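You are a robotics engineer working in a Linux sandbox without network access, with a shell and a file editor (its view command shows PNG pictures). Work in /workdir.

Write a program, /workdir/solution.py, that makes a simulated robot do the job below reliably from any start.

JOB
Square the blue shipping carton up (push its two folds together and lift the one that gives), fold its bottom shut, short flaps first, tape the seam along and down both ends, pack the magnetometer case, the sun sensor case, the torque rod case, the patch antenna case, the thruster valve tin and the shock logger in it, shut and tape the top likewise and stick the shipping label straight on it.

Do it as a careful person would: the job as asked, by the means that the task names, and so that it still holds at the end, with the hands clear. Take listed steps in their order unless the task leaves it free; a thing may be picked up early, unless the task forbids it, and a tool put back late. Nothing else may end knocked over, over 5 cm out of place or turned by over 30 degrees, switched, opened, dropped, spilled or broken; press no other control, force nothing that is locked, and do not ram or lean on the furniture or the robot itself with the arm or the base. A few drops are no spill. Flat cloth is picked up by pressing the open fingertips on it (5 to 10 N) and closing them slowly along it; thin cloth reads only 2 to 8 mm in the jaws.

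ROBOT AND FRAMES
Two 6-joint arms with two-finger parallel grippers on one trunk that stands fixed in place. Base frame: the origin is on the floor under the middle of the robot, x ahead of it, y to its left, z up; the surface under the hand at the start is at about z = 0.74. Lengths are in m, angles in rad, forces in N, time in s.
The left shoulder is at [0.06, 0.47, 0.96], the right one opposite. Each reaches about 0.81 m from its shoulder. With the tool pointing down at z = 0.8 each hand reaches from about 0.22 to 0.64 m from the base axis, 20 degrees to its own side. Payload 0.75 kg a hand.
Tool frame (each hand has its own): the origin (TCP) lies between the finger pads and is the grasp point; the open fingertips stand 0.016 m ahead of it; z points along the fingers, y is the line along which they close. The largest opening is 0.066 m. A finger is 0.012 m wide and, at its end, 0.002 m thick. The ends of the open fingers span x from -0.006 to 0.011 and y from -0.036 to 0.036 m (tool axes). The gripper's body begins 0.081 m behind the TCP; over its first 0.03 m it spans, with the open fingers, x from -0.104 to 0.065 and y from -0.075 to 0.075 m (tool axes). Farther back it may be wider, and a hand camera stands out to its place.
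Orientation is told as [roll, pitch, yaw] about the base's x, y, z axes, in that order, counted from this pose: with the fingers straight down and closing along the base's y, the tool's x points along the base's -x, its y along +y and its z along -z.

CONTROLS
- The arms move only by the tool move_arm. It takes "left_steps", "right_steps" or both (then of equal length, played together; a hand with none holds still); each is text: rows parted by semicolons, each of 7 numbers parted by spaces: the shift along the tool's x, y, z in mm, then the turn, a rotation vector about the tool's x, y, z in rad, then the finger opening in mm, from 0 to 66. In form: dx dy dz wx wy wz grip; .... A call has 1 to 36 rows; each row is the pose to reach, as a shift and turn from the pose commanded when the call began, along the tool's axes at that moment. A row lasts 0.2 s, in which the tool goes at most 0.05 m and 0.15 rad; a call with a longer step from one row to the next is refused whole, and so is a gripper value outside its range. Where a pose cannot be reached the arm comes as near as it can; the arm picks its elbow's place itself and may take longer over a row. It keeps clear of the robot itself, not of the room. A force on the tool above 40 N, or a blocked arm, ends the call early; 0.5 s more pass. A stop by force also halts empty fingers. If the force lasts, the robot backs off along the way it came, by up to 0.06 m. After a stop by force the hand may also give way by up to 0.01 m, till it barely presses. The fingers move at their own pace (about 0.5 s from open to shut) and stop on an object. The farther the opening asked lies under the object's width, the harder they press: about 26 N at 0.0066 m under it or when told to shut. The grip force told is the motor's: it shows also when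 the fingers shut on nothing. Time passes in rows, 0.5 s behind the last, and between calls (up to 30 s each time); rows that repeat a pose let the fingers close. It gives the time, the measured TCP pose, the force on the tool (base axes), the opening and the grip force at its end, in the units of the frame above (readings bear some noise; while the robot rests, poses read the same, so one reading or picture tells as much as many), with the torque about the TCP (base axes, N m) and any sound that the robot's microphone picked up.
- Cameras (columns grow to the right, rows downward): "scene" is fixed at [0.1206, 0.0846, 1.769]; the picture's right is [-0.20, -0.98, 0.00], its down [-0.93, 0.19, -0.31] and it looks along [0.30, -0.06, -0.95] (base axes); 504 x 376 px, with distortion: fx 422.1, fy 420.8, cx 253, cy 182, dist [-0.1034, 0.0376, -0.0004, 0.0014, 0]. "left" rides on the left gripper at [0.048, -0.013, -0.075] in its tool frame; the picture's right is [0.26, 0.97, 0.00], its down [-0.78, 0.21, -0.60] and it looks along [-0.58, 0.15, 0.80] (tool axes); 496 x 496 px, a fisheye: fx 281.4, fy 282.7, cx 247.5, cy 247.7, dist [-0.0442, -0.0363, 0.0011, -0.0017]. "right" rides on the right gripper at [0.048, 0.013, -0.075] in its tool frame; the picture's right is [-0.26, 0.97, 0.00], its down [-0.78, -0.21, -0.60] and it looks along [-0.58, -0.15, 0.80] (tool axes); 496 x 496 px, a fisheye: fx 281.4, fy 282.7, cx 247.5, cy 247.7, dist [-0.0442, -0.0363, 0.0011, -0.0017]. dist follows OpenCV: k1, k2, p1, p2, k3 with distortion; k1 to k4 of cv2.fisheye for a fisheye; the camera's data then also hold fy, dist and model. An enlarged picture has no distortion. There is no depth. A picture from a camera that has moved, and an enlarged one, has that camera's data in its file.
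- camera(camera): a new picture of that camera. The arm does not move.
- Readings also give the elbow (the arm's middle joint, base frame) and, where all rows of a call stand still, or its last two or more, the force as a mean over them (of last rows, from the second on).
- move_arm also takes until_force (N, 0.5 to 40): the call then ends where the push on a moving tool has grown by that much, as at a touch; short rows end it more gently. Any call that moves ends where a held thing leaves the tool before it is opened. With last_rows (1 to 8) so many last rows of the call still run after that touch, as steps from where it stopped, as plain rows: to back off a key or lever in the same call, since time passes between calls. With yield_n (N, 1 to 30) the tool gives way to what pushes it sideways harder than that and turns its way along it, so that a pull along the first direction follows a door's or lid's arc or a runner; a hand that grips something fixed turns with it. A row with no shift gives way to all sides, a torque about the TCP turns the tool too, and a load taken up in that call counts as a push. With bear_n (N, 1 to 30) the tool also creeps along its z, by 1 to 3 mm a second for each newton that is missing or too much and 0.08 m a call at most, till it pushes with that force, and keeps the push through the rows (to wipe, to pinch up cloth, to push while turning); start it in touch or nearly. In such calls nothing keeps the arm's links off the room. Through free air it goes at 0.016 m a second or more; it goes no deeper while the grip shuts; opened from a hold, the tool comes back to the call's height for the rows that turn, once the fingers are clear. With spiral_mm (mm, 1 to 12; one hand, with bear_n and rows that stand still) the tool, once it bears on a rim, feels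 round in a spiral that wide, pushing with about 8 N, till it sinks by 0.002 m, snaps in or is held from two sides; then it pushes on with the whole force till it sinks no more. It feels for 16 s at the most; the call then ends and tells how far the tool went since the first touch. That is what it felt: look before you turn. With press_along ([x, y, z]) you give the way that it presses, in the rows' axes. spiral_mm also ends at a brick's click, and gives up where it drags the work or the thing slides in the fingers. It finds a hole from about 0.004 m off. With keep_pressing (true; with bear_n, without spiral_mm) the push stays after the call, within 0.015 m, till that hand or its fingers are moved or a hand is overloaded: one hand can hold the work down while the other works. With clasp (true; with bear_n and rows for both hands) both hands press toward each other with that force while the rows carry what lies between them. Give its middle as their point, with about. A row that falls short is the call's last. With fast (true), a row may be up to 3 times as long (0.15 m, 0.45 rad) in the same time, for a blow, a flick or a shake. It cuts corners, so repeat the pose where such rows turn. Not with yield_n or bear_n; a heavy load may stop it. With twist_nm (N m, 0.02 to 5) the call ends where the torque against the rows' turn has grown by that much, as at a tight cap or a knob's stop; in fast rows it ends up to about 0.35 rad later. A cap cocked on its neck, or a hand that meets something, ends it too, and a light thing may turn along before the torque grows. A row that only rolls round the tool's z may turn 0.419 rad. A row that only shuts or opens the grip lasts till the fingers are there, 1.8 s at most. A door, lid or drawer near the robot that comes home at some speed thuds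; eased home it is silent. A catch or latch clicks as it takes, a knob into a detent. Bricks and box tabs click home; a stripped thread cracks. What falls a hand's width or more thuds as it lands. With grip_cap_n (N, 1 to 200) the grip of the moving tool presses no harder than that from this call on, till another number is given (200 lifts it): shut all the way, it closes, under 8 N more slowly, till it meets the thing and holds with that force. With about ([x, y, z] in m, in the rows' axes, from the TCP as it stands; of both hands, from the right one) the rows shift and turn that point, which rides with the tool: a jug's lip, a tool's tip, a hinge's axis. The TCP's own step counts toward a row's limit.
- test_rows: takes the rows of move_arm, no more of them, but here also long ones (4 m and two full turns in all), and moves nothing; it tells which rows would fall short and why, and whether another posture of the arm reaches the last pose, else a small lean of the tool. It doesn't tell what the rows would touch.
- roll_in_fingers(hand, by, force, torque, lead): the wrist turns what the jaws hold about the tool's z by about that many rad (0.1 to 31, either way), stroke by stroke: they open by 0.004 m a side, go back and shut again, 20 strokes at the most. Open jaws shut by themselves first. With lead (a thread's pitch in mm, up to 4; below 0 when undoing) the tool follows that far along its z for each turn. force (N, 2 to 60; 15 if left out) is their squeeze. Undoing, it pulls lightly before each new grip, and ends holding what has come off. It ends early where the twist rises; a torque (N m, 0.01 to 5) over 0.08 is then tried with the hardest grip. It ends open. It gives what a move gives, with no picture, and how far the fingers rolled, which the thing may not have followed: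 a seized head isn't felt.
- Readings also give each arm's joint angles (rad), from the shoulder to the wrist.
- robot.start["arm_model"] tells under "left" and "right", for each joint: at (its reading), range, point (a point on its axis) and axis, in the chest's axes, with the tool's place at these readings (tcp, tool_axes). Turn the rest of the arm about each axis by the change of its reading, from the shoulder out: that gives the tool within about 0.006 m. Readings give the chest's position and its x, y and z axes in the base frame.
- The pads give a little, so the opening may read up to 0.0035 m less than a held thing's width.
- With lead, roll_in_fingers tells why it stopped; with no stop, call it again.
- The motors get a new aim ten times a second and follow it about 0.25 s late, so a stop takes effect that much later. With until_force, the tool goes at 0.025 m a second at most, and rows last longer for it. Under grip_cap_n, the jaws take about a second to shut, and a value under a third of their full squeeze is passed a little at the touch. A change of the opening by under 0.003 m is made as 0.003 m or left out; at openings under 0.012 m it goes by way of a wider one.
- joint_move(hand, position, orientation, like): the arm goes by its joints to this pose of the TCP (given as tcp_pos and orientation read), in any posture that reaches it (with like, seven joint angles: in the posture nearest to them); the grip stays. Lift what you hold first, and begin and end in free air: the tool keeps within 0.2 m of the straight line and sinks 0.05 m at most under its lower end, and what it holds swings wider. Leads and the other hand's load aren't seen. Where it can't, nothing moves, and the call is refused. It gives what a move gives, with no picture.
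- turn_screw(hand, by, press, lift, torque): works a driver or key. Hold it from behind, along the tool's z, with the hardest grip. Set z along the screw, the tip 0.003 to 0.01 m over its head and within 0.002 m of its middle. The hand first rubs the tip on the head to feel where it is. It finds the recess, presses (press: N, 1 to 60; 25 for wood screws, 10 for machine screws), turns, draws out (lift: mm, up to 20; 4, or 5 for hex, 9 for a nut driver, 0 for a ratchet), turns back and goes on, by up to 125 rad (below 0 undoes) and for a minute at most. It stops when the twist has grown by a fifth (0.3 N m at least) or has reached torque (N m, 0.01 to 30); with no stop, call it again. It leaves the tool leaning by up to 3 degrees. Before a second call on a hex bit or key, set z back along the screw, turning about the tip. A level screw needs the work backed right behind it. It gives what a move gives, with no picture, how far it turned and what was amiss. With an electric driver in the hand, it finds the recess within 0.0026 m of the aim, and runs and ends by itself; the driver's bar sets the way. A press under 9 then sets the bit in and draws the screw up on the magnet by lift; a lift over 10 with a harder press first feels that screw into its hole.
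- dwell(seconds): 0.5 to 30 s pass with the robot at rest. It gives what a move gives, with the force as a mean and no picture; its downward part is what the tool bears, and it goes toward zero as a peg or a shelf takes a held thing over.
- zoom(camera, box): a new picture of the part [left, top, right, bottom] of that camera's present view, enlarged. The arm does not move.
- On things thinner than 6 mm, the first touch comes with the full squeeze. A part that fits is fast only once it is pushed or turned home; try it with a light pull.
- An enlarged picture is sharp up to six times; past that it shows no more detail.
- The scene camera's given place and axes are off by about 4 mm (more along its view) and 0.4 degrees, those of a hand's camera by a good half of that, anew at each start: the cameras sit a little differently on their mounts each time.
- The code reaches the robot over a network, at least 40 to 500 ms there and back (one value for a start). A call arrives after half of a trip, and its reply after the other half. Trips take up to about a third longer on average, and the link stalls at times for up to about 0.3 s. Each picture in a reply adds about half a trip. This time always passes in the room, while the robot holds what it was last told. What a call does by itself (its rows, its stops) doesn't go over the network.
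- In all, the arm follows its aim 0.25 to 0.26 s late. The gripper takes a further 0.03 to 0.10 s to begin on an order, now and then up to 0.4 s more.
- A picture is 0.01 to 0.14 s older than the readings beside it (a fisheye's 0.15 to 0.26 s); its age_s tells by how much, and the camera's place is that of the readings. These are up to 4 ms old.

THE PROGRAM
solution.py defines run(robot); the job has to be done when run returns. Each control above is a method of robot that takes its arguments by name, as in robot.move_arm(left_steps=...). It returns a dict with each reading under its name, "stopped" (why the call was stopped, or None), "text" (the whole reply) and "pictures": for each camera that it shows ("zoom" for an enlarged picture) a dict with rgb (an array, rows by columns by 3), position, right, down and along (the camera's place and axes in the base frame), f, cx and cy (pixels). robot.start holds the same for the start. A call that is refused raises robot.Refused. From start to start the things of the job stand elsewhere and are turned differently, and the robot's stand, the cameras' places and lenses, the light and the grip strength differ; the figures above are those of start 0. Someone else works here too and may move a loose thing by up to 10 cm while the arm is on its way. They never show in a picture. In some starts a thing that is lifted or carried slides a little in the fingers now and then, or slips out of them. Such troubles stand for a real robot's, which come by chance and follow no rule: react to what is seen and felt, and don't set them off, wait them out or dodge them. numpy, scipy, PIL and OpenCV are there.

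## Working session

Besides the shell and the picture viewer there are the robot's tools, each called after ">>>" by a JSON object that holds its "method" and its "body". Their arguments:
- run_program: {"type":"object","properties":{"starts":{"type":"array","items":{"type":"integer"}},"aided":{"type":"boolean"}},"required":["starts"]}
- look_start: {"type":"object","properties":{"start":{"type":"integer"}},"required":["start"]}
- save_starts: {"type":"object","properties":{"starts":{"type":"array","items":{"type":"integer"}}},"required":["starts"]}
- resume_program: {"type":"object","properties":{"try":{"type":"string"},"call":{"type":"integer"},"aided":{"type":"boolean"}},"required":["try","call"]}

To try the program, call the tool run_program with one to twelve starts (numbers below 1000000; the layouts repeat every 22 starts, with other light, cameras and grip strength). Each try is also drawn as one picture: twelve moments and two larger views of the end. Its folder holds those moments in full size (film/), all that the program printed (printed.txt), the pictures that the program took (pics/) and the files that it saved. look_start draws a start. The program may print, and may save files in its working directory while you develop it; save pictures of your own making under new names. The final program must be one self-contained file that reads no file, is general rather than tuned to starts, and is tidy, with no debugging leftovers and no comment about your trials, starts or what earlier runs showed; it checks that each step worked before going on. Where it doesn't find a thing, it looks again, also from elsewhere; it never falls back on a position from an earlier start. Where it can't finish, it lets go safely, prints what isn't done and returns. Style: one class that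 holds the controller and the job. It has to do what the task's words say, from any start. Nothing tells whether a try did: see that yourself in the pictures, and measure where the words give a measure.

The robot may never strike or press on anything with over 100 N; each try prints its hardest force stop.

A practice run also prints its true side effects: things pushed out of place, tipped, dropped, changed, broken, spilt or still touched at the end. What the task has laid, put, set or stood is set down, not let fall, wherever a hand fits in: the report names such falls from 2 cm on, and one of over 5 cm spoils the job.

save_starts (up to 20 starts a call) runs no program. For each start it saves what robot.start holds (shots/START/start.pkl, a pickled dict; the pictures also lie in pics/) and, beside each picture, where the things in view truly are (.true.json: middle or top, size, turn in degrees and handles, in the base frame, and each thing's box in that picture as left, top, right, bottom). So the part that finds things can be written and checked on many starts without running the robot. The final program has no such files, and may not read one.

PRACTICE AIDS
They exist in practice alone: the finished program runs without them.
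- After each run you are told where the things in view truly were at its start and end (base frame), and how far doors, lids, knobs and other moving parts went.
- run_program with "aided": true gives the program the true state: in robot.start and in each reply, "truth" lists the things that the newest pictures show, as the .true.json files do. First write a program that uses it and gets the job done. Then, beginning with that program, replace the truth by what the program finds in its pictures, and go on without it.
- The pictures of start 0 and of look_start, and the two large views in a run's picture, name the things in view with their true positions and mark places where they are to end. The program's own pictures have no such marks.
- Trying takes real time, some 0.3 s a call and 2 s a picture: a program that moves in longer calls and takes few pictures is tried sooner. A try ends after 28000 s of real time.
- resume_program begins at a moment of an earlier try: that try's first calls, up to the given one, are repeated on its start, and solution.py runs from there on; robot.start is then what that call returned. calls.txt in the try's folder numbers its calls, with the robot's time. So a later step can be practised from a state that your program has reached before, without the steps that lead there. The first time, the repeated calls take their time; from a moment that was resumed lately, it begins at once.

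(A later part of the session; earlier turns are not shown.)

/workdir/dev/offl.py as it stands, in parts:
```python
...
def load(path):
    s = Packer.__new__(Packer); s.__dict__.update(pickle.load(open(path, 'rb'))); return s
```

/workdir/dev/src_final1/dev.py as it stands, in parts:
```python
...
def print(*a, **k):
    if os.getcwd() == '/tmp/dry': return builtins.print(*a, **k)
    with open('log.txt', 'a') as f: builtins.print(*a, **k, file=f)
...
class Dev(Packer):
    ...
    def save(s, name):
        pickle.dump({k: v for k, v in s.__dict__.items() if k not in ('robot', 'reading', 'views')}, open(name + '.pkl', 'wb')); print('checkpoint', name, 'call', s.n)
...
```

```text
truly, parts that move: blue shipping carton left wall turns from 90 (shut) to 0 (open) degrees: 2 at the start, 2 to 92.1 on the way, 90.8 at the end; blue shipping carton left top flap turns from 90 (shut) to 0 (open) degrees: 0 at the start, 0 to 143.6 on the way, 89.9 at the end; blue shipping carton left bottom flap turns from 90 (shut) to 0 (open) degrees: 0 at the start, 0 to 148 on the way, 89.7 at the end; blue shipping carton back wall turns from 90 (shut) to 0 (open) degrees: 178 at the start, 45 to 178 on the way, 89.2 at the end; blue shipping carton front bottom flap turns from 90 (shut) to 0 (open) degrees: 0 at the start, -0.4 to 90.3 on the way, 90 at the end; blue shipping carton back bottom flap turns from 90 (shut) to 0 (open) degrees: 0 at the start, 0 to 90.3 on the way, 90 at the end; blue shipping carton front top flap turns from 90 (shut) to 0 (open) degrees: 0 at the start, -0.3 to 90.3 on the way, 90.2 at the end; blue shipping carton back top flap turns from 90 (shut) to 0 (open) degrees: 0 at the start, -1 to 90.3 on the way, 90 at the end
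The carton is packed, taped and labelled.

start 209: the program ran to its end; ended at 1552 s after 588 calls; force stops 0; side effects: none; picture: runs/159_start209/film.png
truly, at the start (base frame, m): blue shipping carton middle [0.359, 0.024, 0.742], turned -90.0 degrees; magnetometer case middle [0.535, 0.258, 0.754], turned 8.0 degrees; blue shipping carton inside top [0.315, 0.024, 0.828], turned -90.0 degrees; sun sensor case middle [0.304, 0.269, 0.753], turned 49.0 degrees; torque rod case middle [0.592, 0.075, 0.754], turned -15.0 degrees; patch antenna case middle [0.317, 0.369, 0.751], turned -156.0 degrees; thruster valve tin middle [0.58, 0.157, 0.756], turned 120.0 degrees; shock logger middle [0.413, 0.256, 0.75], turned 60.0 degrees; shipping label middle [0.75, -0.351, 0.815], turned -60.0 degrees; blue shipping carton back bottom flap middle [0.265, -0.146, 0.752], turned to 0.0 degrees (shut 90.0, open 0.0); blue shipping carton back wall middle [0.359, -0.146, 0.752], turned to 178.0 degrees (shut 90.0, open 0.0); blue shipping carton front bottom flap middle [0.265, 0.024, 0.742], turned to 0.0 degrees (shut 90.0, open 0.0); blue shipping carton left bottom flap middle [0.269, 0.059, 0.749], turned to 0.0 degrees (shut 90.0, open 0.0); blue shipping carton left wall middle [0.359, 0.059, 0.749], turned to 2.0 degrees (shut 90.0, open 0.0); blue shipping carton back top flap middle [0.453, -0.147, 0.752], turned to 0.0 degrees (shut 90.0, open 0.0); blue shipping carton front top flap middle [0.453, 0.023, 0.742], turned to 0.0 degrees (shut 90.0, open 0.0)
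truly, at the end (base frame, m): blue shipping carton middle [0.374, -0.056, 0.792], turned -31.0 degrees; magnetometer case middle [0.413, -0.137, 0.761], turned 146.0 degrees; sun sensor case middle [0.344, -0.092, 0.758], turned -31.0 degrees; torque rod case middle [0.367, -0.192, 0.761], turned -25.0 degrees; patch antenna case middle [0.281, -0.056, 0.758], turned 64.0 degrees; shock logger middle [0.244, -0.117, 0.757], turned -29.0 degrees; shipping label middle [0.303, -0.164, 0.846], turned 60.0 degrees
truly, parts that move: blue shipping carton back bottom flap turns from 90 (shut) to 0 (open) degrees: 0 at the start, -0.1 to 90.3 on the way, 90 at the end; blue shipping carton back wall turns from 90 (shut) to 0 (open) degrees: 178 at the start, 45 to 178 on the way, 89.4 at the end; blue shipping carton front bottom flap turns from 90 (shut) to 0 (open) degrees: 0 at the start, 0 to 90.4 on the way, 90 at the end; blue shipping carton left bottom flap turns from 90 (shut) to 0 (open) degrees: 0 at the start, 0 to 149.8 on the way, 89.7 at the end; blue shipping carton left wall turns from 90 (shut) to 0 (open) degrees: 2 at the start, 2 to 92.1 on the way, 90.6 at the end; blue shipping carton back top flap turns from 90 (shut) to 0 (open) degrees: 0 at the start, -0.3 to 90.3 on the way, 90.1 at the end; blue shipping carton front top flap turns from 90 (shut) to 0 (open) degrees: 0 at the start, -0.1 to 90.3 on the way, 90.2 at the end; blue shipping carton left top flap turns from 90 (shut) to 0 (open) degrees: 0 at the start, 0 to 143.6 on the way, 89.9 at the end
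The carton is packed, taped and labelled.

start 210: the program ran to its end; ended at 1500 s after 614 calls; force stops 0; side effects: none; picture: runs/159_start210/film.png
truly, at the start (base frame, m): magnetometer case middle [0.663, 0.275, 0.754], turned -92.0 degrees; blue shipping carton inside top [0.375, 0.055, 0.828], turned -90.0 degrees; sun sensor case middle [0.514, 0.262, 0.753], turned -75.0 degrees; torque rod case middle [0.603, 0.081, 0.754], turned 78.0 degrees; patch antenna case middle [0.407, 0.405, 0.751], turned 53.0 degrees; thruster valve tin middle [0.539, 0.415, 0.756], turned -114.0 degrees; shock logger middle [0.29, 0.425, 0.75], turned 98.0 degrees; shipping label middle [0.685, -0.35, 0.815], turned -90.0 degrees; blue shipping carton back bottom flap middle [0.326, -0.115, 0.752], turned to 0.0 degrees (shut 90.0, open 0.0); blue shipping carton front bottom flap middle [0.326, 0.055, 0.742], turned to 0.0 degrees (shut 90.0, open 0.0); blue shipping carton left bottom flap middle [0.33, 0.09, 0.749], turned to 0.0 degrees (shut 90.0, open 0.0); blue shipping carton back wall middle [0.42, -0.115, 0.752], turned to 178.0 degrees (shut 90.0, open 0.0); blue shipping carton left wall middle [0.42, 0.09, 0.749], turned to 2.0 degrees (shut 90.0, open 0.0); blue shipping carton left top flap middle [0.51, 0.09, 0.749], turned to 0.0 degrees (shut 90.0, open 0.0); blue shipping carton back top flap middle [0.514, -0.115, 0.752], turned to 0.0 degrees (shut 90.0, open 0.0); blue shipping carton front top flap middle [0.514, 0.055, 0.742], turned to 0.0 degrees (shut 90.0, open 0.0)
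truly, at the end (base frame, m): blue shipping carton middle [0.405, -0.061, 0.792], turned -33.0 degrees; magnetometer case middle [0.437, -0.141, 0.761], turned -37.0 degrees; blue shipping carton inside top [0.357, -0.133, 0.748], turned -33.0 degrees; sun sensor case middle [0.39, -0.082, 0.756], turned 144.0 degrees; torque rod case middle [0.393, -0.194, 0.761], turned 151.0 degrees; patch antenna case middle [0.307, -0.052, 0.758], turned 64.0 degrees; thruster valve tin middle [0.327, -0.155, 0.759], turned 115.0 degrees; shock logger middle [0.273, -0.113, 0.757], turned -36.0 degrees; shipping label middle [0.332, -0.164, 0.845], turned 56.0 degrees
truly, parts that move: blue shipping carton back bottom flap turns from 90 (shut) to 0 (open) degrees: 0 at the start, -0.4 to 90.3 on the way, 90 at the end; blue shipping carton front bottom flap turns from 90 (shut) to 0 (open) degrees: 0 at the start, 0 to 90.3 on the way, 90 at the end; blue shipping carton left bottom flap turns from 90 (shut) to 0 (open) degrees: 0 at the start, 0 to 150.4 on the way, 89.8 at the end; blue shipping carton back wall turns from 90 (shut) to 0 (open) degrees: 178 at the start, 45 to 178 on the way, 89.3 at the end; blue shipping carton left wall turns from 90 (shut) to 0 (open) degrees: 2 at the start, 2 to 92.1 on the way, 90.7 at the end; blue shipping carton left top flap turns from 90 (shut) to 0 (open) degrees: 0 at the start, 0 to 143.6 on the way, 89.9 at the end; blue shipping carton back top flap turns from 90 (shut) to 0 (open) degrees: 0 at the start, -0.6 to 90.3 on the way, 90 at the end; blue shipping carton front top flap turns from 90 (shut) to 0 (open) degrees: 0 at the start, -2.7 to 90.3 on the way, 90.2 at the end
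Mishap: the tape gun slipped out of the right hand.
The carton is packed, taped and labelled.

start 211: the program ran to its end; ended at 1731 s after 699 calls; force stops 0; side effects: none; picture: runs/159_start211/film.png
truly, at the start (base frame, m): blue shipping carton middle [0.42, -0.145, 0.742], turned -90.0 degrees; magnetometer case middle [0.44, 0.094, 0.754], turned -1.0 degrees; blue shipping carton inside top [0.375, -0.145, 0.828], turned -90.0 degrees; sun sensor case middle [0.282, 0.02, 0.753], turned 94.0 degrees; torque rod case middle [0.677, -0.176, 0.754], turned 80.0 degrees; patch antenna case middle [0.598, -0.082, 0.751], turned 155.0 degrees; thruster valve tin middle [0.552, 0.23, 0.756], turned 157.0 degrees; shock logger middle [0.469, 0.225, 0.75], turned 51.0 degrees; shipping label middle [0.685, -0.55, 0.815], turned -90.0 degrees; blue shipping carton left bottom flap middle [0.33, -0.11, 0.749], turned to 0.0 degrees (shut 90.0, open 0.0); blue shipping carton left wall middle [0.42, -0.11, 0.749], turned to 2.0 degrees (shut 90.0, open 0.0); blue shipping carton front bottom flap middle [0.326, -0.145, 0.742], turned to 0.0 degrees (shut 90.0, open 0.0); blue shipping carton back bottom flap middle [0.326, -0.315, 0.752], turned to 0.0 degrees (shut 90.0, open 0.0); blue shipping carton back wall middle [0.42, -0.315, 0.752], turned to 178.0 degrees (shut 90.0, open 0.0); blue shipping carton left top flap middle [0.51, -0.11, 0.749], turned to 0.0 degrees (shut 90.0, open 0.0); blue shipping carton back top flap middle [0.514, -0.315, 0.752], turned to 0.0 degrees (shut 90.0, open 0.0)
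truly, at the end (base frame, m): blue shipping carton middle [0.402, -0.061, 0.792], turned -38.0 degrees; magnetometer case middle [0.428, -0.144, 0.761], turned -43.0 degrees; blue shipping carton inside top [0.349, -0.13, 0.748], turned -38.0 degrees; sun sensor case middle [0.368, -0.091, 0.758], turned -38.0 degrees; torque rod case middle [0.378, -0.2, 0.761], turned 145.0 degrees; thruster valve tin middle [0.317, -0.155, 0.759], turned 1.0 degrees; shock logger middle [0.264, -0.107, 0.757], turned -40.0 degrees; shipping label middle [0.321, -0.157, 0.846], turned 52.0 degrees; red tape gun middle [0.429, -0.568, 0.769], turned 6.0 degrees
truly, parts that move: blue shipping carton left bottom flap turns from 90 (shut) to 0 (open) degrees: 0 at the start, 0 to 149.5 on the way, 89.8 at the end; blue shipping carton left wall turns from 90 (shut) to 0 (open) degrees: 2 at the start, 2 to 92.1 on the way, 90.8 at the end; blue shipping carton front bottom flap turns from 90 (shut) to 0 (open) degrees: 0 at the start, -0.5 to 90.3 on the way, 90 at the end; blue shipping carton back bottom flap turns from 90 (shut) to 0 (open) degrees: 0 at the start, -0.3 to 90.3 on the way, 90 at the end; blue shipping carton back wall turns from 90 (shut) to 0 (open) degrees: 178 at the start, 45 to 178 on the way, 89.2 at the end; blue shipping carton left top flap turns from 90 (shut) to 0 (open) degrees: 0 at the start, 0 to 143.6 on the way, 89.8 at the end; blue shipping carton back top flap turns from 90 (shut) to 0 (open) degrees: 0 at the start, -1.7 to 90.3 on the way, 89.9 at the end; blue shipping carton front top flap turns from 90 (shut) to 0 (open) degrees: 0 at the start, -1 to 90.3 on the way, 90.1 at the end
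The carton is packed, taped and labelled.

start 212: the program ran to its end; ended at 1420 s after 569 calls; force stops 0; side effects: none; picture: runs/159_start212/film.png
truly, at the start (base frame, m): blue shipping carton middle [0.348, 0.043, 0.742], turned -75.0 degrees; magnetometer case middle [0.558, 0.056, 0.754], turned -70.0 degrees; blue shipping carton inside top [0.305, 0.032, 0.828], turned -75.0 degrees; sun sensor case middle [0.383, 0.255, 0.753], turned -149.0 degrees; torque rod case middle [0.477, 0.344, 0.754], turned 107.0 degrees; patch antenna case middle [0.612, 0.172, 0.751], turned -87.0 degrees; thruster valve tin middle [0.632, 0.355, 0.756], turned 150.0 degrees; shock logger middle [0.367, 0.363, 0.75], turned -15.0 degrees; shipping label middle [0.734, -0.352, 0.815], turned -64.0 degrees; blue shipping carton back bottom flap middle [0.301, -0.145, 0.752], turned to 0.0 degrees (shut 90.0, open 0.0); blue shipping carton front bottom flap middle [0.257, 0.019, 0.742], turned to 0.0 degrees (shut 90.0, open 0.0); blue shipping carton left top flap middle [0.426, 0.1, 0.749], turned to 0.0 degrees (shut 90.0, open 0.0); blue shipping carton back wall middle [0.391, -0.121, 0.752], turned to 178.0 degrees (shut 90.0, open 0.0); blue shipping carton left bottom flap middle [0.252, 0.054, 0.749], turned to 0.0 degrees (shut 90.0, open 0.0); blue shipping carton left wall middle [0.339, 0.077, 0.749], turned to 2.0 degrees (shut 90.0, open 0.0); blue shipping carton front top flap middle [0.438, 0.067, 0.742], turned to 0.0 degrees (shut 90.0, open 0.0)
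truly, at the end (base frame, m): blue shipping carton middle [0.374, 0.0, 0.792], turned -33.0 degrees; blue shipping carton inside top [0.327, -0.073, 0.748], turned -33.0 degrees; sun sensor case middle [0.351, -0.029, 0.758], turned 145.0 degrees; torque rod case middle [0.367, -0.126, 0.761], turned 154.0 degrees; patch antenna case middle [0.287, 0.009, 0.758], turned 147.0 degrees; thruster valve tin middle [0.3, -0.083, 0.761], turned 24.0 degrees; shock logger middle [0.25, -0.049, 0.757], turned -30.0 degrees; shipping label middle [0.303, -0.105, 0.845], turned 57.0 degrees
truly, parts that move: blue shipping carton back bottom flap turns from 90 (shut) to 0 (open) degrees: 0 at the start, 0 to 90.3 on the way, 90 at the end; blue shipping carton front bottom flap turns from 90 (shut) to 0 (open) degrees: 0 at the start, 0 to 90.3 on the way, 90 at the end; blue shipping carton left top flap turns from 90 (shut) to 0 (open) degrees: 0 at the start, 0 to 143.6 on the way, 89.8 at the end; blue shipping carton back wall turns from 90 (shut) to 0 (open) degrees: 178 at the start, 45 to 178 on the way, 89.3 at the end; blue shipping carton left bottom flap turns from 90 (shut) to 0 (open) degrees: 0 at the start, 0 to 149.5 on the way, 89.7 at the end; blue shipping carton left wall turns from 90 (shut) to 0 (open) degrees: 2 at the start, 2 to 98.6 on the way, 90.7 at the end; blue shipping carton front top flap turns from 90 (shut) to 0 (open) degrees: 0 at the start, -1.8 to 90.3 on the way, 90 at the end; blue shipping carton back top flap turns from 90 (shut) to 0 (open) degrees: 0 at the start, -1 to 90.3 on the way, 89.9 at the end
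The carton is packed, taped and labelled.

start 213: the program ran to its end; ended at 1320 s after 548 calls; force stops 0; side effects: none; picture: runs/159_start213/film.png
truly, at the start (base frame, m): blue shipping carton middle [0.405, 0.02, 0.742], turned -92.0 degrees; magnetometer case middle [0.405, 0.212, 0.754], turned -92.0 degrees; blue shipping carton inside top [0.36, 0.021, 0.828], turned -92.0 degrees; sun sensor case middle [0.32, 0.284, 0.753], turned -23.0 degrees; torque rod case middle [0.588, 0.131, 0.754], turned -102.0 degrees; patch antenna case middle [0.434, 0.302, 0.751], turned -161.0 degrees; thruster valve tin middle [0.581, 0.307, 0.756], turned -88.0 degrees; shock logger middle [0.387, 0.394, 0.75], turned 103.0 degrees; shipping label middle [0.674, -0.364, 0.815], turned -60.0 degrees; blue shipping carton back bottom flap middle [0.306, -0.147, 0.752], turned to 0.0 degrees (shut 90.0, open 0.0); blue shipping carton back wall middle [0.4, -0.15, 0.752], turned to 178.0 degrees (shut 90.0, open 0.0); blue shipping carton front bottom flap middle [0.311, 0.022, 0.742], turned to 0.0 degrees (shut 90.0, open 0.0); blue shipping carton left bottom flap middle [0.316, 0.057, 0.749], turned to 0.0 degrees (shut 90.0, open 0.0); blue shipping carton left wall middle [0.406, 0.055, 0.749], turned to 2.0 degrees (shut 90.0, open 0.0); blue shipping carton back top flap middle [0.493, -0.153, 0.752], turned to 0.0 degrees (shut 90.0, open 0.0); blue shipping carton front top flap middle [0.499, 0.017, 0.742], turned to 0.0 degrees (shut 90.0, open 0.0)
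truly, at the end (base frame, m): blue shipping carton middle [0.401, -0.056, 0.792], turned -37.0 degrees; magnetometer case middle [0.431, -0.141, 0.761], turned -41.0 degrees; sun sensor case middle [0.367, -0.085, 0.758], turned -37.0 degrees; torque rod case middle [0.378, -0.192, 0.761], turned -36.0 degrees; patch antenna case middle [0.309, -0.042, 0.758], turned -122.0 degrees; thruster valve tin middle [0.318, -0.147, 0.759], turned -29.0 degrees; shock logger middle [0.268, -0.102, 0.757], turned -35.0 degrees; shipping label middle [0.322, -0.154, 0.845], turned 53.0 degrees
truly, parts that move: blue shipping carton back bottom flap turns from 90 (shut) to 0 (open) degrees: 0 at the start, 0 to 90.3 on the way, 90 at the end; blue shipping carton back wall turns from 90 (shut) to 0 (open) degrees: 178 at the start, 45 to 178 on the way, 89.3 at the end; blue shipping carton front bottom flap turns from 90 (shut) to 0 (open) degrees: 0 at the start, -0.1 to 90.3 on the way, 90 at the end; blue shipping carton left bottom flap turns from 90 (shut) to 0 (open) degrees: 0 at the start, 0 to 152 on the way, 89.7 at the end; blue shipping carton left wall turns from 90 (shut) to 0 (open) degrees: 2 at the start, 2 to 92.1 on the way, 90.7 at the end; blue shipping carton back top flap turns from 90 (shut) to 0 (open) degrees: 0 at the start, -0.7 to 90.3 on the way, 90 at the end; blue shipping carton front top flap turns from 90 (shut) to 0 (open) degrees: 0 at the start, 0 to 90.3 on the way, 90.2 at the end; blue shipping carton left top flap turns from 90 (shut) to 0 (open) degrees: 0 at the start, 0 to 143.6 on the way, 89.9 at the end
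The carton is packed, taped and labelled.
```

```bash
cd /workdir; md5sum solution.py dev/final1.py; ls runs/159_start203; ls runs/159_start203/film; ls runs/159_start203/pics | wc -l; ls runs/159_start203/pics | tail -8; tail -5 runs/159_start203/calls.txt | cut -c1-200; cat dev/mont.py
```

```text
0217d7a7f97f243beaa7ada33fe686e7  solution.py
0217d7a7f97f243beaa7ada33fe686e7  dev/final1.py
calls.txt
film
film.png
pics
printed.txt
solution.py
00_0s.png
01_42s.png
02_98s.png
03_148s.png
04_212s.png
05_316s.png
06_496s.png
07_686s.png
08_848s.png
09_1000s.png
10_1259s.png
11_1434s.png
310
655_zoom.json
655_zoom.png
656_zoom.json
656_zoom.png
677_zoom.json
677_zoom.png
678_zoom.json
678_zoom.png
616 1427.5 s move_arm
617 1431.8 s move_arm
618 1431.8 s zoom
619 1432.0 s zoom
620 1433.5 s move_arm
#!/usr/bin/env python3
import sys, glob
from PIL import Image, ImageDraw
# usage: mont.py cols scale files...
cols=int(sys.argv[1]); sc=float(sys.argv[2]); fs=sys.argv[3:]
ims=[Image.open(f).convert('RGB') for f in fs]
w=int(max(i.width for i in ims)*sc); h=int(max(i.height for i in ims)*sc)
W=Image.new('RGB',(w*cols,h*((len(ims)+cols-1)//cols)))
for j,(im,f) in enumerate(zip(ims,fs)):
    im=im.resize((int(im.width*sc),int(im.height*sc)),Image.LANCZOS); ImageDraw.Draw(im).text((3,3),f.split('/')[-1],fill=(255,255,0)); W.paste(im,((j%cols)*w,(j//cols)*h))
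W.save('/tmp/a.png')
```

```bash
cd /workdir; cat > dev/ends.py <<'EOF'
#!/usr/bin/env python3
# ends.py RUN: the program's last look at the finished carton in each start
import sys, glob
from PIL import Image, ImageDraw
ds=sorted(glob.glob(f'/workdir/runs/{sys.argv[1]}_start*'))
W=Image.new('RGB',(4*400,300*((len(ds)+3)//4)))
for j,d in enumerate(ds):
    f=sorted(glob.glob(d+'/pics/*_zoom.png'))[-2]
    im=Image.open(f).convert('RGB'); w,h=im.size
    im=im.crop((int(w*.14),int(h*.14),int(w*.86),int(h*.86))).resize((400,300),Image.LANCZOS)
    ImageDraw.Draw(im).text((3,3),d.split('_')[-1],fill=(255,255,0)); W.paste(im,((j%4)*400,(j//4)*300))
W.save('/tmp/a.png')
EOF
python3 dev/ends.py 159; cat runs/159_start203/pics/677_zoom.json | head -c 700
```

```text
{"position": [0.2447, -0.0368, 1.8561], "right": [0.0083, -1.0, 0.0], "down": [-0.9743, -0.0081, -0.2249], "along": [0.2249, 0.0019, -0.9744], "f": 822.3, "cx": 179.0, "cy": 78.9, "age_s": 0.054}
```

View /tmp/a.png

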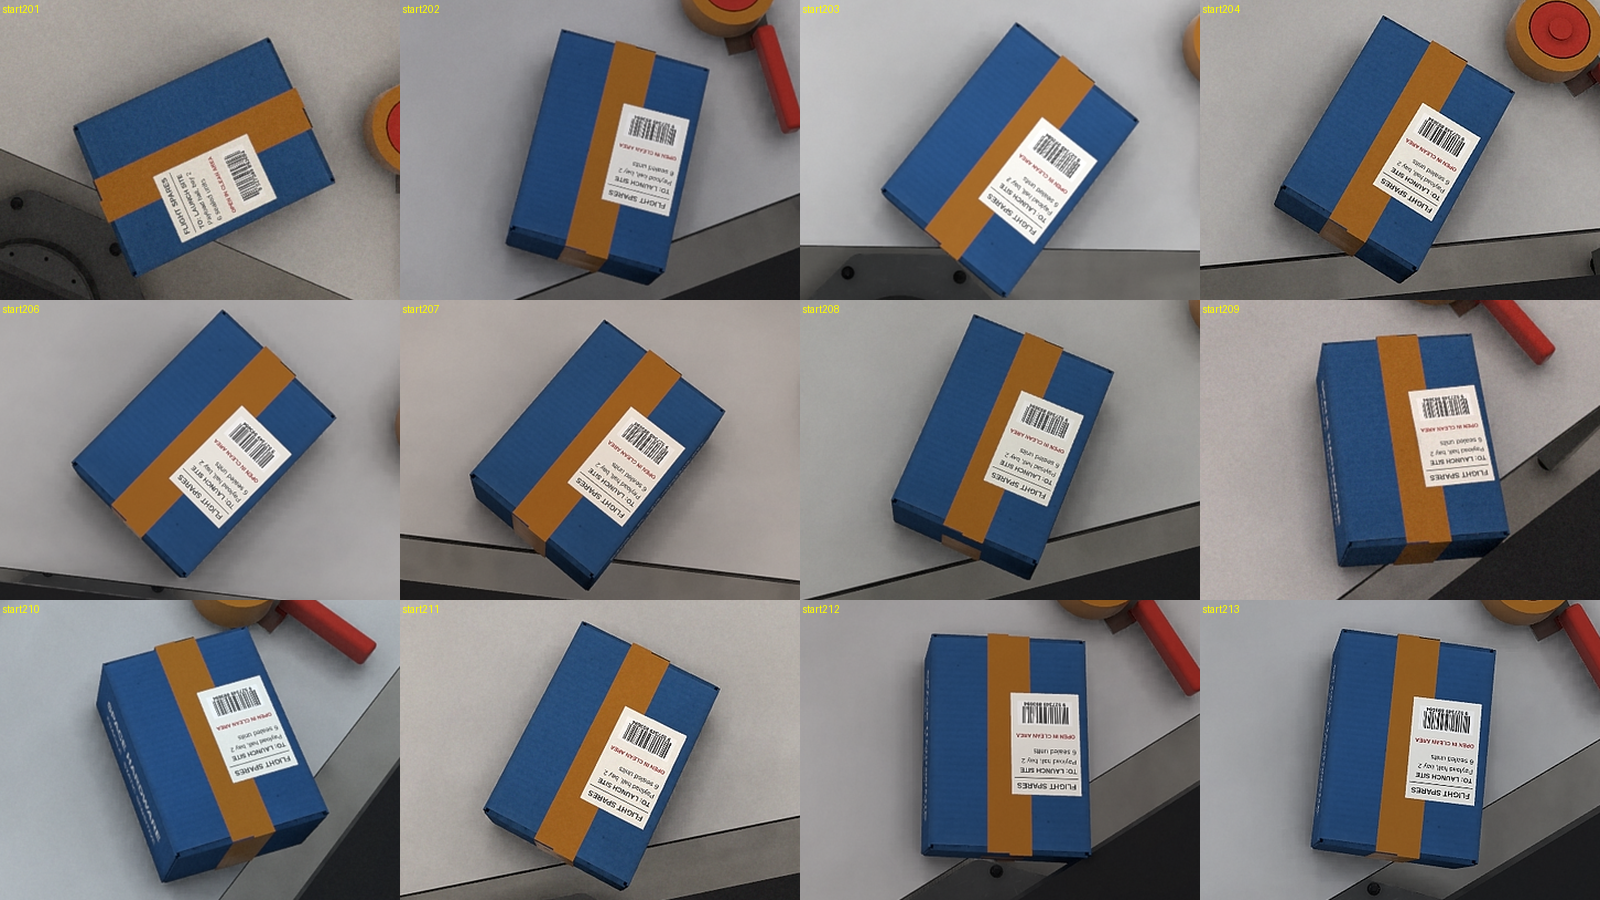

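```bash
cd /workdir; cat > dev/endwall.py <<'EOF'
#!/usr/bin/env python3
# endwall.py RUN: both end walls of the finished carton, rectified from every picture that sees them
import sys, glob, json, re
import numpy as np, cv2
from PIL import Image, ImageDraw
ds=[d for d in sorted(glob.glob(f'/workdir/runs/{sys.argv[1]}_start*')) if len(sys.argv)<3 or d.split('start')[-1] in sys.argv[2:]]
W=Image.new('RGB',(500*min(3,len(ds)),400*((len(ds)+2)//3)))
for j,d in enumerate(ds):
    f=sorted(glob.glob(d+'/pics/*_zoom.png'))[-2]
    im=Image.open(f).convert('RGB'); w,h=im.size
    a=np.asarray(im).astype(int); blue=(a[...,2]>a[...,0]*1.5+10)
    ys,xs=np.nonzero(blue); y1=np.percentile(ys,99.9); x=xs[ys>y1-40].mean()
    im=im.crop((int(x-90),int(y1-100),int(x+60),int(y1+20))).resize((500,400),Image.LANCZOS)
    im=Image.fromarray((255*(np.asarray(im)/255)**0.7).astype('uint8'))
    ImageDraw.Draw(im).text((3,3),d.split('_')[-1],fill=(255,255,0)); W.paste(im,((j%3)*500,(j//3)*400))
W.save('/tmp/a.png')
EOF
python3 dev/endwall.py 159 202 204 207 208 210 211
```

```text
(no output)
```

View /tmp/a.png

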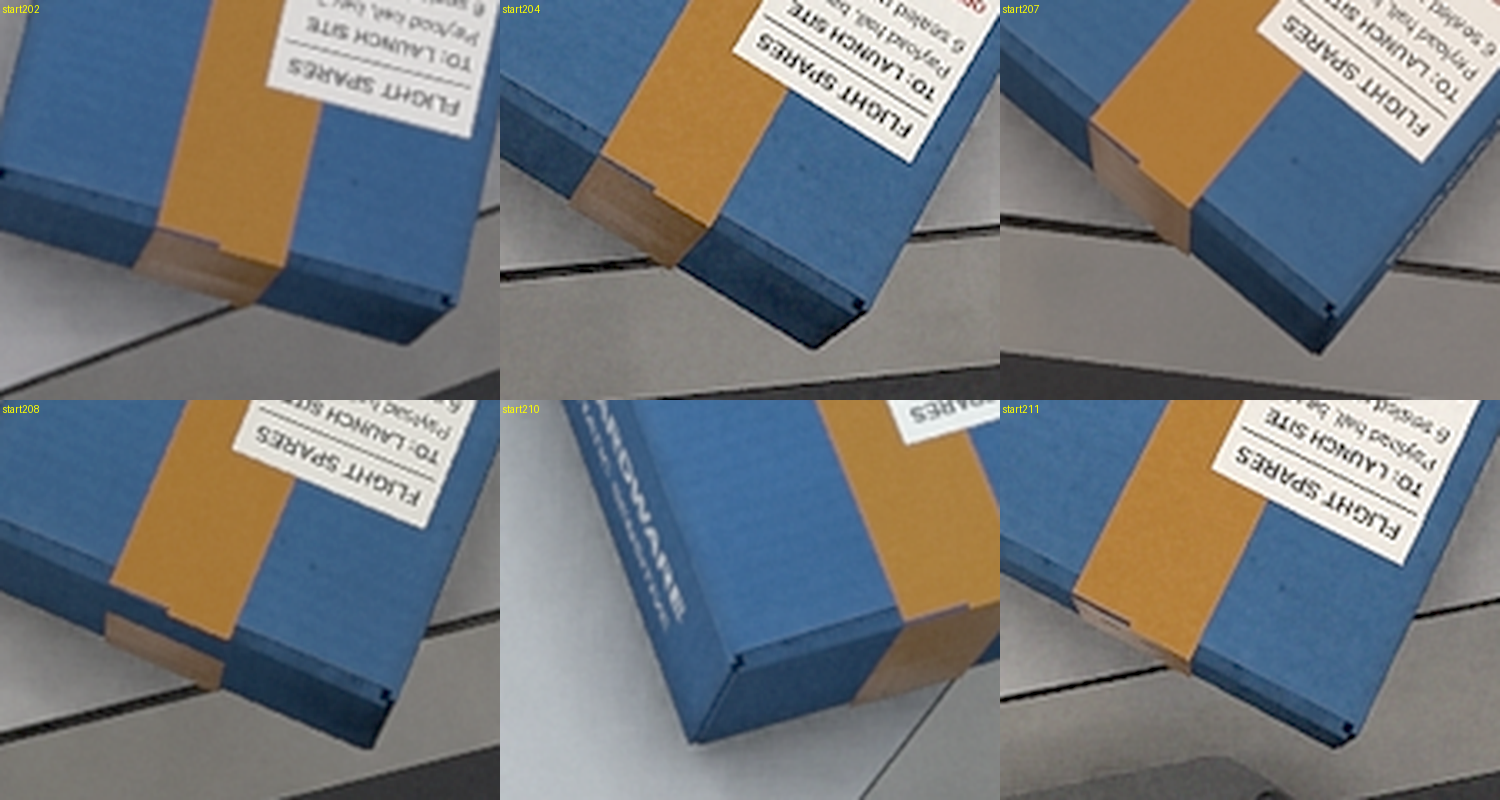

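```bash
cd /workdir/runs/159_start208; sed -n '520,575p' calls.txt | awk '{printf "%s %s %s; ", $1, $2, $4}'; echo; for f in $(ls pics/*_zoom.json | tail -22); do python3 -c "
import json,sys; d=json.load(open('$f')); print('$f'[5:8], d['position'], d['along'])"; done; grep -n "TAPE\b" /workdir/src/0*.py /workdir/src/10*.py; grep -n "def likeness" -A28 /workdir/src/10_sight.py; grep -n "ROLLER\|^TOP\|^HINGE\|^LENGTH\|GUN_HOLD =\|^STEEP\|NOSE" /workdir/src/05_shapes.py
```

```text
520 1321.9 move_arm; 521 1328.5 move_arm; 522 1330.7 move_arm; 523 1332.0 dwell; 524 1332.2 zoom; 525 1333.6 move_arm; 526 1335.2 move_arm; 527 1336.4 move_arm; 528 1337.6 move_arm; 529 1338.7 move_arm; 530 1339.9 move_arm; 531 1346.1 move_arm; 532 1351.5 move_arm; 533 1354.1 move_arm; 534 1362.2 move_arm; 535 1370.1 move_arm; 536 1376.1 move_arm; 537 1381.1 move_arm; 538 1382.4 dwell; 539 1382.7 zoom; 540 1384.6 move_arm; 541 1386.6 move_arm; 542 1387.8 move_arm; 543 1389.0 move_arm; 544 1390.1 move_arm; 545 1391.3 move_arm; 546 1392.4 move_arm; 547 1396.0 move_arm; 548 1401.8 move_arm; 549 1405.8 move_arm; 550 1407.4 move_arm; 551 1414.0 move_arm; 552 1422.1 move_arm; 553 1424.5 move_arm; 554 1424.7 zoom; 555 1425.2 zoom; 556 1433.7 move_arm; 557 1440.6 move_arm; 558 1441.9 dwell; 559 1442.2 zoom; 560 1447.4 move_arm; 561 1448.7 move_arm; 562 1454.4 move_arm; 563 1456.8 move_arm; 564 1458.8 move_arm; 565 1462.6 move_arm; 566 1462.9 zoom; 567 1463.3 zoom; 568 1468.0 move_arm; 569 1469.3 dwell; 570 1469.5 zoom; 571 1473.2 move_arm; 572 1475.0 move_arm; 573 1476.7 move_arm; 574 1483.4 move_arm; 575 1488.2 move_arm; 
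522 [0.4261, 0.1524, 1.0211] [0.1902, -0.8426, -0.5039]
524 [0.262, -0.1602, 1.0188] [0.108, 0.8322, -0.5438]
534 [-0.0015, 0.0515, 2.1466] [0.3146, -0.0774, -0.9461]
538 [0.3667, 0.0613, 0.972] [0.5861, -0.6817, -0.4379]
540 [0.2004, -0.24, 0.9889] [0.5794, 0.1605, -0.7991]
547 [-0.0015, 0.0515, 2.1466] [0.3146, -0.0774, -0.9461]
548 [-0.0015, 0.0515, 2.1466] [0.3146, -0.0774, -0.9461]
551 [0.4471, -0.5132, 0.9405] [-0.5941, 0.0138, -0.8044]
560 [0.5505, -0.4908, 1.0178] [-0.7897, -0.0352, -0.6125]
566 [0.5562, -0.4134, 0.9323] [0.6018, 0.7851, -0.147]
581 [0.4128, -0.2956, 1.0917] [0.6967, 0.7019, -0.1485]
597 [0.0271, 0.0077, 0.944] [0.778, 0.6282, -0.0053]
612 [-0.0015, 0.0515, 2.1466] [0.3146, -0.0774, -0.9461]
613 [-0.0015, 0.0515, 2.1466] [0.3146, -0.0774, -0.9461]
617 [0.5283, -0.4946, 1.017] [-0.7889, -0.0417, -0.613]
625 [-0.0015, 0.0515, 2.1466] [0.3146, -0.0774, -0.9461]
626 [-0.0015, 0.0515, 2.1466] [0.3146, -0.0774, -0.9461]
629 [0.5183, -0.3991, 0.9348] [0.3659, -0.7272, -0.5807]
636 [-0.0015, 0.0515, 2.1466] [0.3146, -0.0774, -0.9461]
637 [-0.0015, 0.0515, 2.1466] [0.3146, -0.0774, -0.9461]
658 [-0.0015, 0.0515, 2.1466] [0.3146, -0.0774, -0.9461]
659 [-0.0015, 0.0515, 2.1466] [0.3146, -0.0774, -0.9461]
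/workdir/src/05_shapes.py:113:CARTON, GUN, TAPE, LABEL, BOARD = "carton", "tape gun", "tape", "shipping label", "instruction board"
/workdir/src/10_sight.py:100:HUES = {CARTON: (210, 25), BOARD: (210, 25), GUN: (15, 30), TAPE: (30, 20), MAGNETOMETER: (137, 30),
124:def likeness(name, view):
125-    """How much each pixel looks like a thing, from 0 to 1. Colours are taken relative to the light table."""
126-    image = cv2.GaussianBlur(view["rgb"].astype(np.float32), (0, 0), 0.7)
127-    plain = image[np.ptp(image, axis=2) < 0.25 * image.max(2)]
128-    if len(plain) > 1000:
129-        image = image * 160 / np.percentile(plain, 75, axis=0).astype(np.float32)
130-    hue, saturation, value = cv2.split(cv2.cvtColor(image / 160, cv2.COLOR_RGB2HSV))
131-    if name == TIN:
132-        grey = np.clip((0.75 - value) / 0.22, 0, 1) * np.clip((0.25 - saturation) / 0.1, 0, 1) * (value > 0.28)
133-        for middle in tin_lids(view, image):
134-            lid, near = [filled(grey.shape, [project(view, circle(middle, radius))]) > 0 for radius in (0.024, 0.036)]
135-            grey[near] = lid[near]
136-        return grey
137-    if name == LABEL:
138-        return np.clip((image.min(2) / 160 - 0.4) / 0.45, 0, 1)
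139-    saturation *= value / (value + 0.08)
140-    vivid, dark = np.clip((saturation - 0.15) / 0.2, 0, 1), np.clip((0.55 - value) / 0.25, 0, 1)
141-    own = dark * (value < 0.3) * (1 - vivid)
142-    if name != ANTENNA:
143-        own = vivid * np.clip((HUES[name][1] - np.abs(wrap(hue - HUES[name][0], 360))) / 5, 0, 1)
144-    if name in (*ITEMS, BOARD):
145-        band = 2 + int(0.005 * view["f"] / (view["pose"][2, 3] - TABLE))
146-        return np.maximum(vivid, dark) * (cv2.dilate(cv2.blur(own, (2, 2)), None, iterations=band) > 0.3)
147-    return np.maximum(own, dark * (1 - vivid)) if name == GUN else own
148-
149-
150-def around(point, reach):
151-    """The square area round a point, as two corners."""
152-    return np.array([point[:2] - reach, point[:2] + reach])
83:HINGE, NOTCH = (0.0505, 0.047), (0.0024, 0.004)  # of long and short flaps: their creases' height, the cut at each end
129:ROLL, ROLLER, NOSE = vec(0.037, 0.01, 0), vec(0.141, -0.049, 0), vec(0.145, -0.05, -0.029)
132:STEEP = 70  # the steepest that it is tipped onto its nose
134:GUN_HOLD = turned(GUN_GRASP, (0, -rad(GUN_PITCH), 0), backed(GUN_GRASP, TIP)[:3, 3])
142:                         drum(ROLLER, 0.0115, 0.0565, 8),
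```

```bash
cd /workdir/runs/159_start208; python3 ../../dev/mont.py 3 0.9 pics/581_zoom.png pics/597_zoom.png pics/612_zoom.png ../159_start204/pics/$(ls ../159_start204/pics | grep zoom.png | tail -12 | head -1) ../159_start204/pics/$(ls ../159_start204/pics | grep zoom.png | tail -11 | head -1) film/10*.png; cd /workdir; sed -n '/^== 14/,/^== 15/p' runs/154_start195/log.txt | sed 's/| l [^|]*//' | cut -c1-130 | tail -42; sed -n 122,161p src/05_shapes.py; cat src/tr.py
```

```text
[485] t=1260 mv | r [ 0.578 -0.311  0.902] e[ 3 -5 -1] F[12 -4 -5] g21.8/32
[486] t=1261 mv | r [ 0.578 -0.311  0.902] e[ 4 -6 -1] F[12 -3 -6] g21.8/32
      <487 rip, snap, rip, rip>
[487] t=1265 mv | r [ 0.575 -0.308  0.944] e[ 5 -6 -3] F[ 3 -2 -9] g21.8/33
[489] t=1280 mv | r [ 0.491 -0.237  1.052] e[ 2  0 -1] F[ 8  2 -2] g21.8/32
[490] t=1282 mv | r [ 0.474 -0.221  1.06 ] e[2 2 0] F[ 6  2 -3] g21.8/32
  [492] fit tape right 0.79 [ 0.482 -0.236  1.014] 141.3  [ 0.4  0.3 -0.7 -1.2  0.2  0. ]
[493] t=1285 mv | r [ 0.474 -0.223  1.056] e[2 2 1] F[ 1  0 -2] g21.8/32
[494] t=1286 mv | r [ 0.475 -0.223  1.042] e[3 2 1] F[ 0  2 -1] g21.8/32
      <495 rip>
[495] t=1287 mv | r [ 0.476 -0.223  1.042] e[4 2 4] F[3 0 3] g21.8/32
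[496] t=1289 mv | r [ 0.476 -0.223  1.041] e[5 2 6] F[3 0 5] g21.8/33
[497] t=1290 mv | r [ 0.478 -0.223  1.04 ] e[6 2 8] F[4 0 8] g21.8/32
[498] t=1291 mv | r [ 0.478 -0.223  1.04 ] e[ 6  2 11] F[ 4 -1  9] g21.8/33
      <499 rip, rip, rip, rip>
[499] t=1297 mv | r [ 0.402 -0.164  1.044] e[ 4  2 17] F[7 1 6] g21.8/32
[500] t=1302 mv | r [ 0.401 -0.164  1.044] e[ 3  2 17] F[5 2 6] g21.8/32
[501] t=1305 mv | r [ 0.401 -0.164  1.044] e[ 2  2 17] F[4 1 3] g21.8/32
      <502 rip, rip, rip, rip, rip, rip>
      <503 rip>
[504] t=1327 mv | r [0.129 0.047 1.016] e[-2  1 -1] F[ 2 -8 -5] g21.8/32
[505] t=1332 mv | r [0.105 0.068 0.943] e[-1  1 -1] F[ 3 -9 -4] g21.8/33
  [507] fit tape right 0.55 [0.136 0.032 0.94 ] -42.0  [ 0.4  0.3 -0.6 -1.2  0.2  0. ]
  [509] fit tape right 0.60 [0.136 0.032 0.94 ] -42.5  [ 0.4  0.3 -0.6 -1.2  0.2 -0. ]
[510] t=1337 mv | r [0.112 0.063 0.942] e[ 0  0 -3] F[-3  8 -7] g21.8/32
[511] t=1339 mv | r [0.123 0.054 0.941] e[ 0  0 -3] F[-4  9 -6] g21.8/32
[512] t=1340 mv | r [0.124 0.053 0.941] e[-2  1 -3] F[-3 10 -6] g21.8/32
[513] t=1341 mv | r [0.124 0.052 0.941] e[-4  1 -3] F[-4 11 -6] g21.8/32
[514] t=1342 mv | r [0.125 0.05  0.942] e[-5  2 -2] F[-5 10 -6] g21.8/32
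[515] t=1344 mv | r [0.126 0.049 0.942] e[-7  3 -2] F[-7 10 -6] g21.8/33
      <516 rip, rip, snap, rip>
[516] t=1347 mv | r [0.129 0.048 0.901] e[-7  3  0] F[-4  3 -2] g21.8/33
[517] t=1353 mv | r [0.134 0.047 0.938] e[-1  2 -2] F[ 0  0 -8] g21.8/33
      <518 snap>
[518] t=1357 mv | r [0.151 0.033 1.078] e[-1  2  2] F[ 0  0 -8] g21.8/33
[519] t=1359 mv | r [0.151 0.033 1.079] e[-1  1  2] F[ 0  1 -7] g21.8/33
  easiest hold the carton [0.04, 10] {'l': (0.98, [-1.3, 0.6, 1.4, 0.7, 0.7, -1.0])}
[522] t=1376 mv | r [ 0.531 -0.27   1.067] e[1 0 1] F[-7 -1 -6] g21.8/32
  [523] fit carton scene 0.88 [ 0.347 -0.132  0.792] 141.6 [89. 90. 90. 90. 90.] 
 truth None 
checkpoint s14 call 524
== 15 put the tape gun back
DROOP = 14  # the degrees by which the label, held by one end, hangs below the line of the fingers

# The two drawings of the finished carton at the foot of the instruction board, by which that board is found.
BOARD_FIGURES = np.vstack([box((0, -0.1, 0.045), (0.0004, 0.095, 0.069)),
                           [[(0, 0.101, 0.0495), (0, 0.0313, 0.0117), (0, 0, 0.0145), (0, 0.0163, -0.012)]]])

# The tape gun's frame has x from its handle to its roller, and z up while it lies right side up.
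ROLL, ROLLER, NOSE = vec(0.037, 0.01, 0), vec(0.141, -0.049, 0), vec(0.145, -0.05, -0.029)
HANDLE_END = vec(-0.085, -0.0175, 0)
GUN_PITCH, DANGLING = 50, 114  # the degrees by which it dips when held for taping, and when hung by its handle's end
STEEP = 70  # the steepest that it is tipped onto its nose
GUN_GRASP = facing((-0.046, -0.0175, -0.01), -UP, x=(1, 0, 0))
GUN_HOLD = turned(GUN_GRASP, (0, -rad(GUN_PITCH), 0), backed(GUN_GRASP, TIP)[:3, 3])

# Each thing's boxes, those of them whose outline is looked for, and the height of its middle over the table.
SHAPES = {name: box((0, 0, 0), size) for name, size in ITEMS.items()}
SHAPES[TIN] = drum((0, 0, 0), ITEMS[TIN][0] / 2, ITEMS[TIN][2])
SHAPES[LABEL] = box((0, 0, 0), LABEL_SIZE)
SHAPES[BOARD] = placed(pitched(29), box((0.05, 0, 0.15), (0.1, 0.42, 0.305)))
SHAPES[GUN] = np.vstack([box((-0.0866, -0.017, 0.001), (0.13, 0.0185, 0.03)), drum(ROLL, 0.053, 0.0535),
                         drum(ROLLER, 0.0115, 0.0565, 8),
                         placed(upright((0.092, 0.016, 0), rad(-61)), box((0, 0, 0), (0.078, 0.001, 0.053))),
                         placed(upright((0.13, -0.029, 0), rad(-29)), box((0, 0, 0), (0.045, 0.001, 0.053)))])
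GUN_PLATE = box((0.06, -0.018, -0.029), (0.19, 0.08, 0.002))  # its grey side plate, which hardly shows
OUTLINES = {**SHAPES, **{name: box((0, 0, 0), np.subtract(size, 0.0016)) for name, size in ITEMS.items()},
            TIN: drum((0, 0, ITEMS[TIN][2] / 2 - 0.0005), ITEMS[TIN][0] / 2, 0.001),
            BOARD: placed(pitched(29), BOARD_FIGURES)}
HEIGHTS = {GUN: 0.029, LABEL: 0.075, BOARD: 0.002, **{name: size[2] / 2 for name, size in ITEMS.items()}}

# The label's feeder, in the label's frame; the robot's own stand; the corners of the part of the table to search.
FEEDER = box((0.028, 0, -0.039), (0.125, 0.125, 0.074))
PLATFORM = np.vstack([box((-0.12, 0, 0.533), (0.6, 1.4, 0.6)), box((-0.27, 0, 1.3), (0.16, 0.16, 1))])
WORKTOP = ((0.2, -0.72), (0.85, 0.72))


def ways_to_lie(name):
    """The poses in which a thing that falls may come to rest on the table."""
    turns = {GUN: [pitched(-21.6) @ rolled(-90), pitched(-6.7) @ rolled(90), pitched(-3.6) @ rolled(180)], TIN: []}
    turns = [pose(), *turns.get(name, [rolled(90), pitched(90)])]
    return [shifted(T, UP * (TABLE - corners(placed(T, SHAPES[name]))[..., 2].min())) for T in turns]
def traced(fn, p=(0.4, -0.05, 0.85), split=0):
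    def go(s):
        s.quiet = 0; m = s.move
        def mv(paths, *a, **k):
            n = max(len(v) if isinstance(v, list) else 0 for v in paths.values())
            for i in range(0, n, split) if split and n > split else [None]:
                r = m(paths if i is None else {h: v[i:i + split] for h, v in paths.items()}, *a, **k)
                s.shot(f'm{s.n:03d}' if getattr(s, 'pics', 0) else None, SCENE, p, 0.25); s.told('     ')
                if not r: break
            return r
        s.move = mv
        try: fn(s)
        finally: del s.move
    go.__name__ = getattr(fn, '__name__', 'go')
    return go
def q(s): s.quiet = 1
def pics(s): s.pics = 1
```

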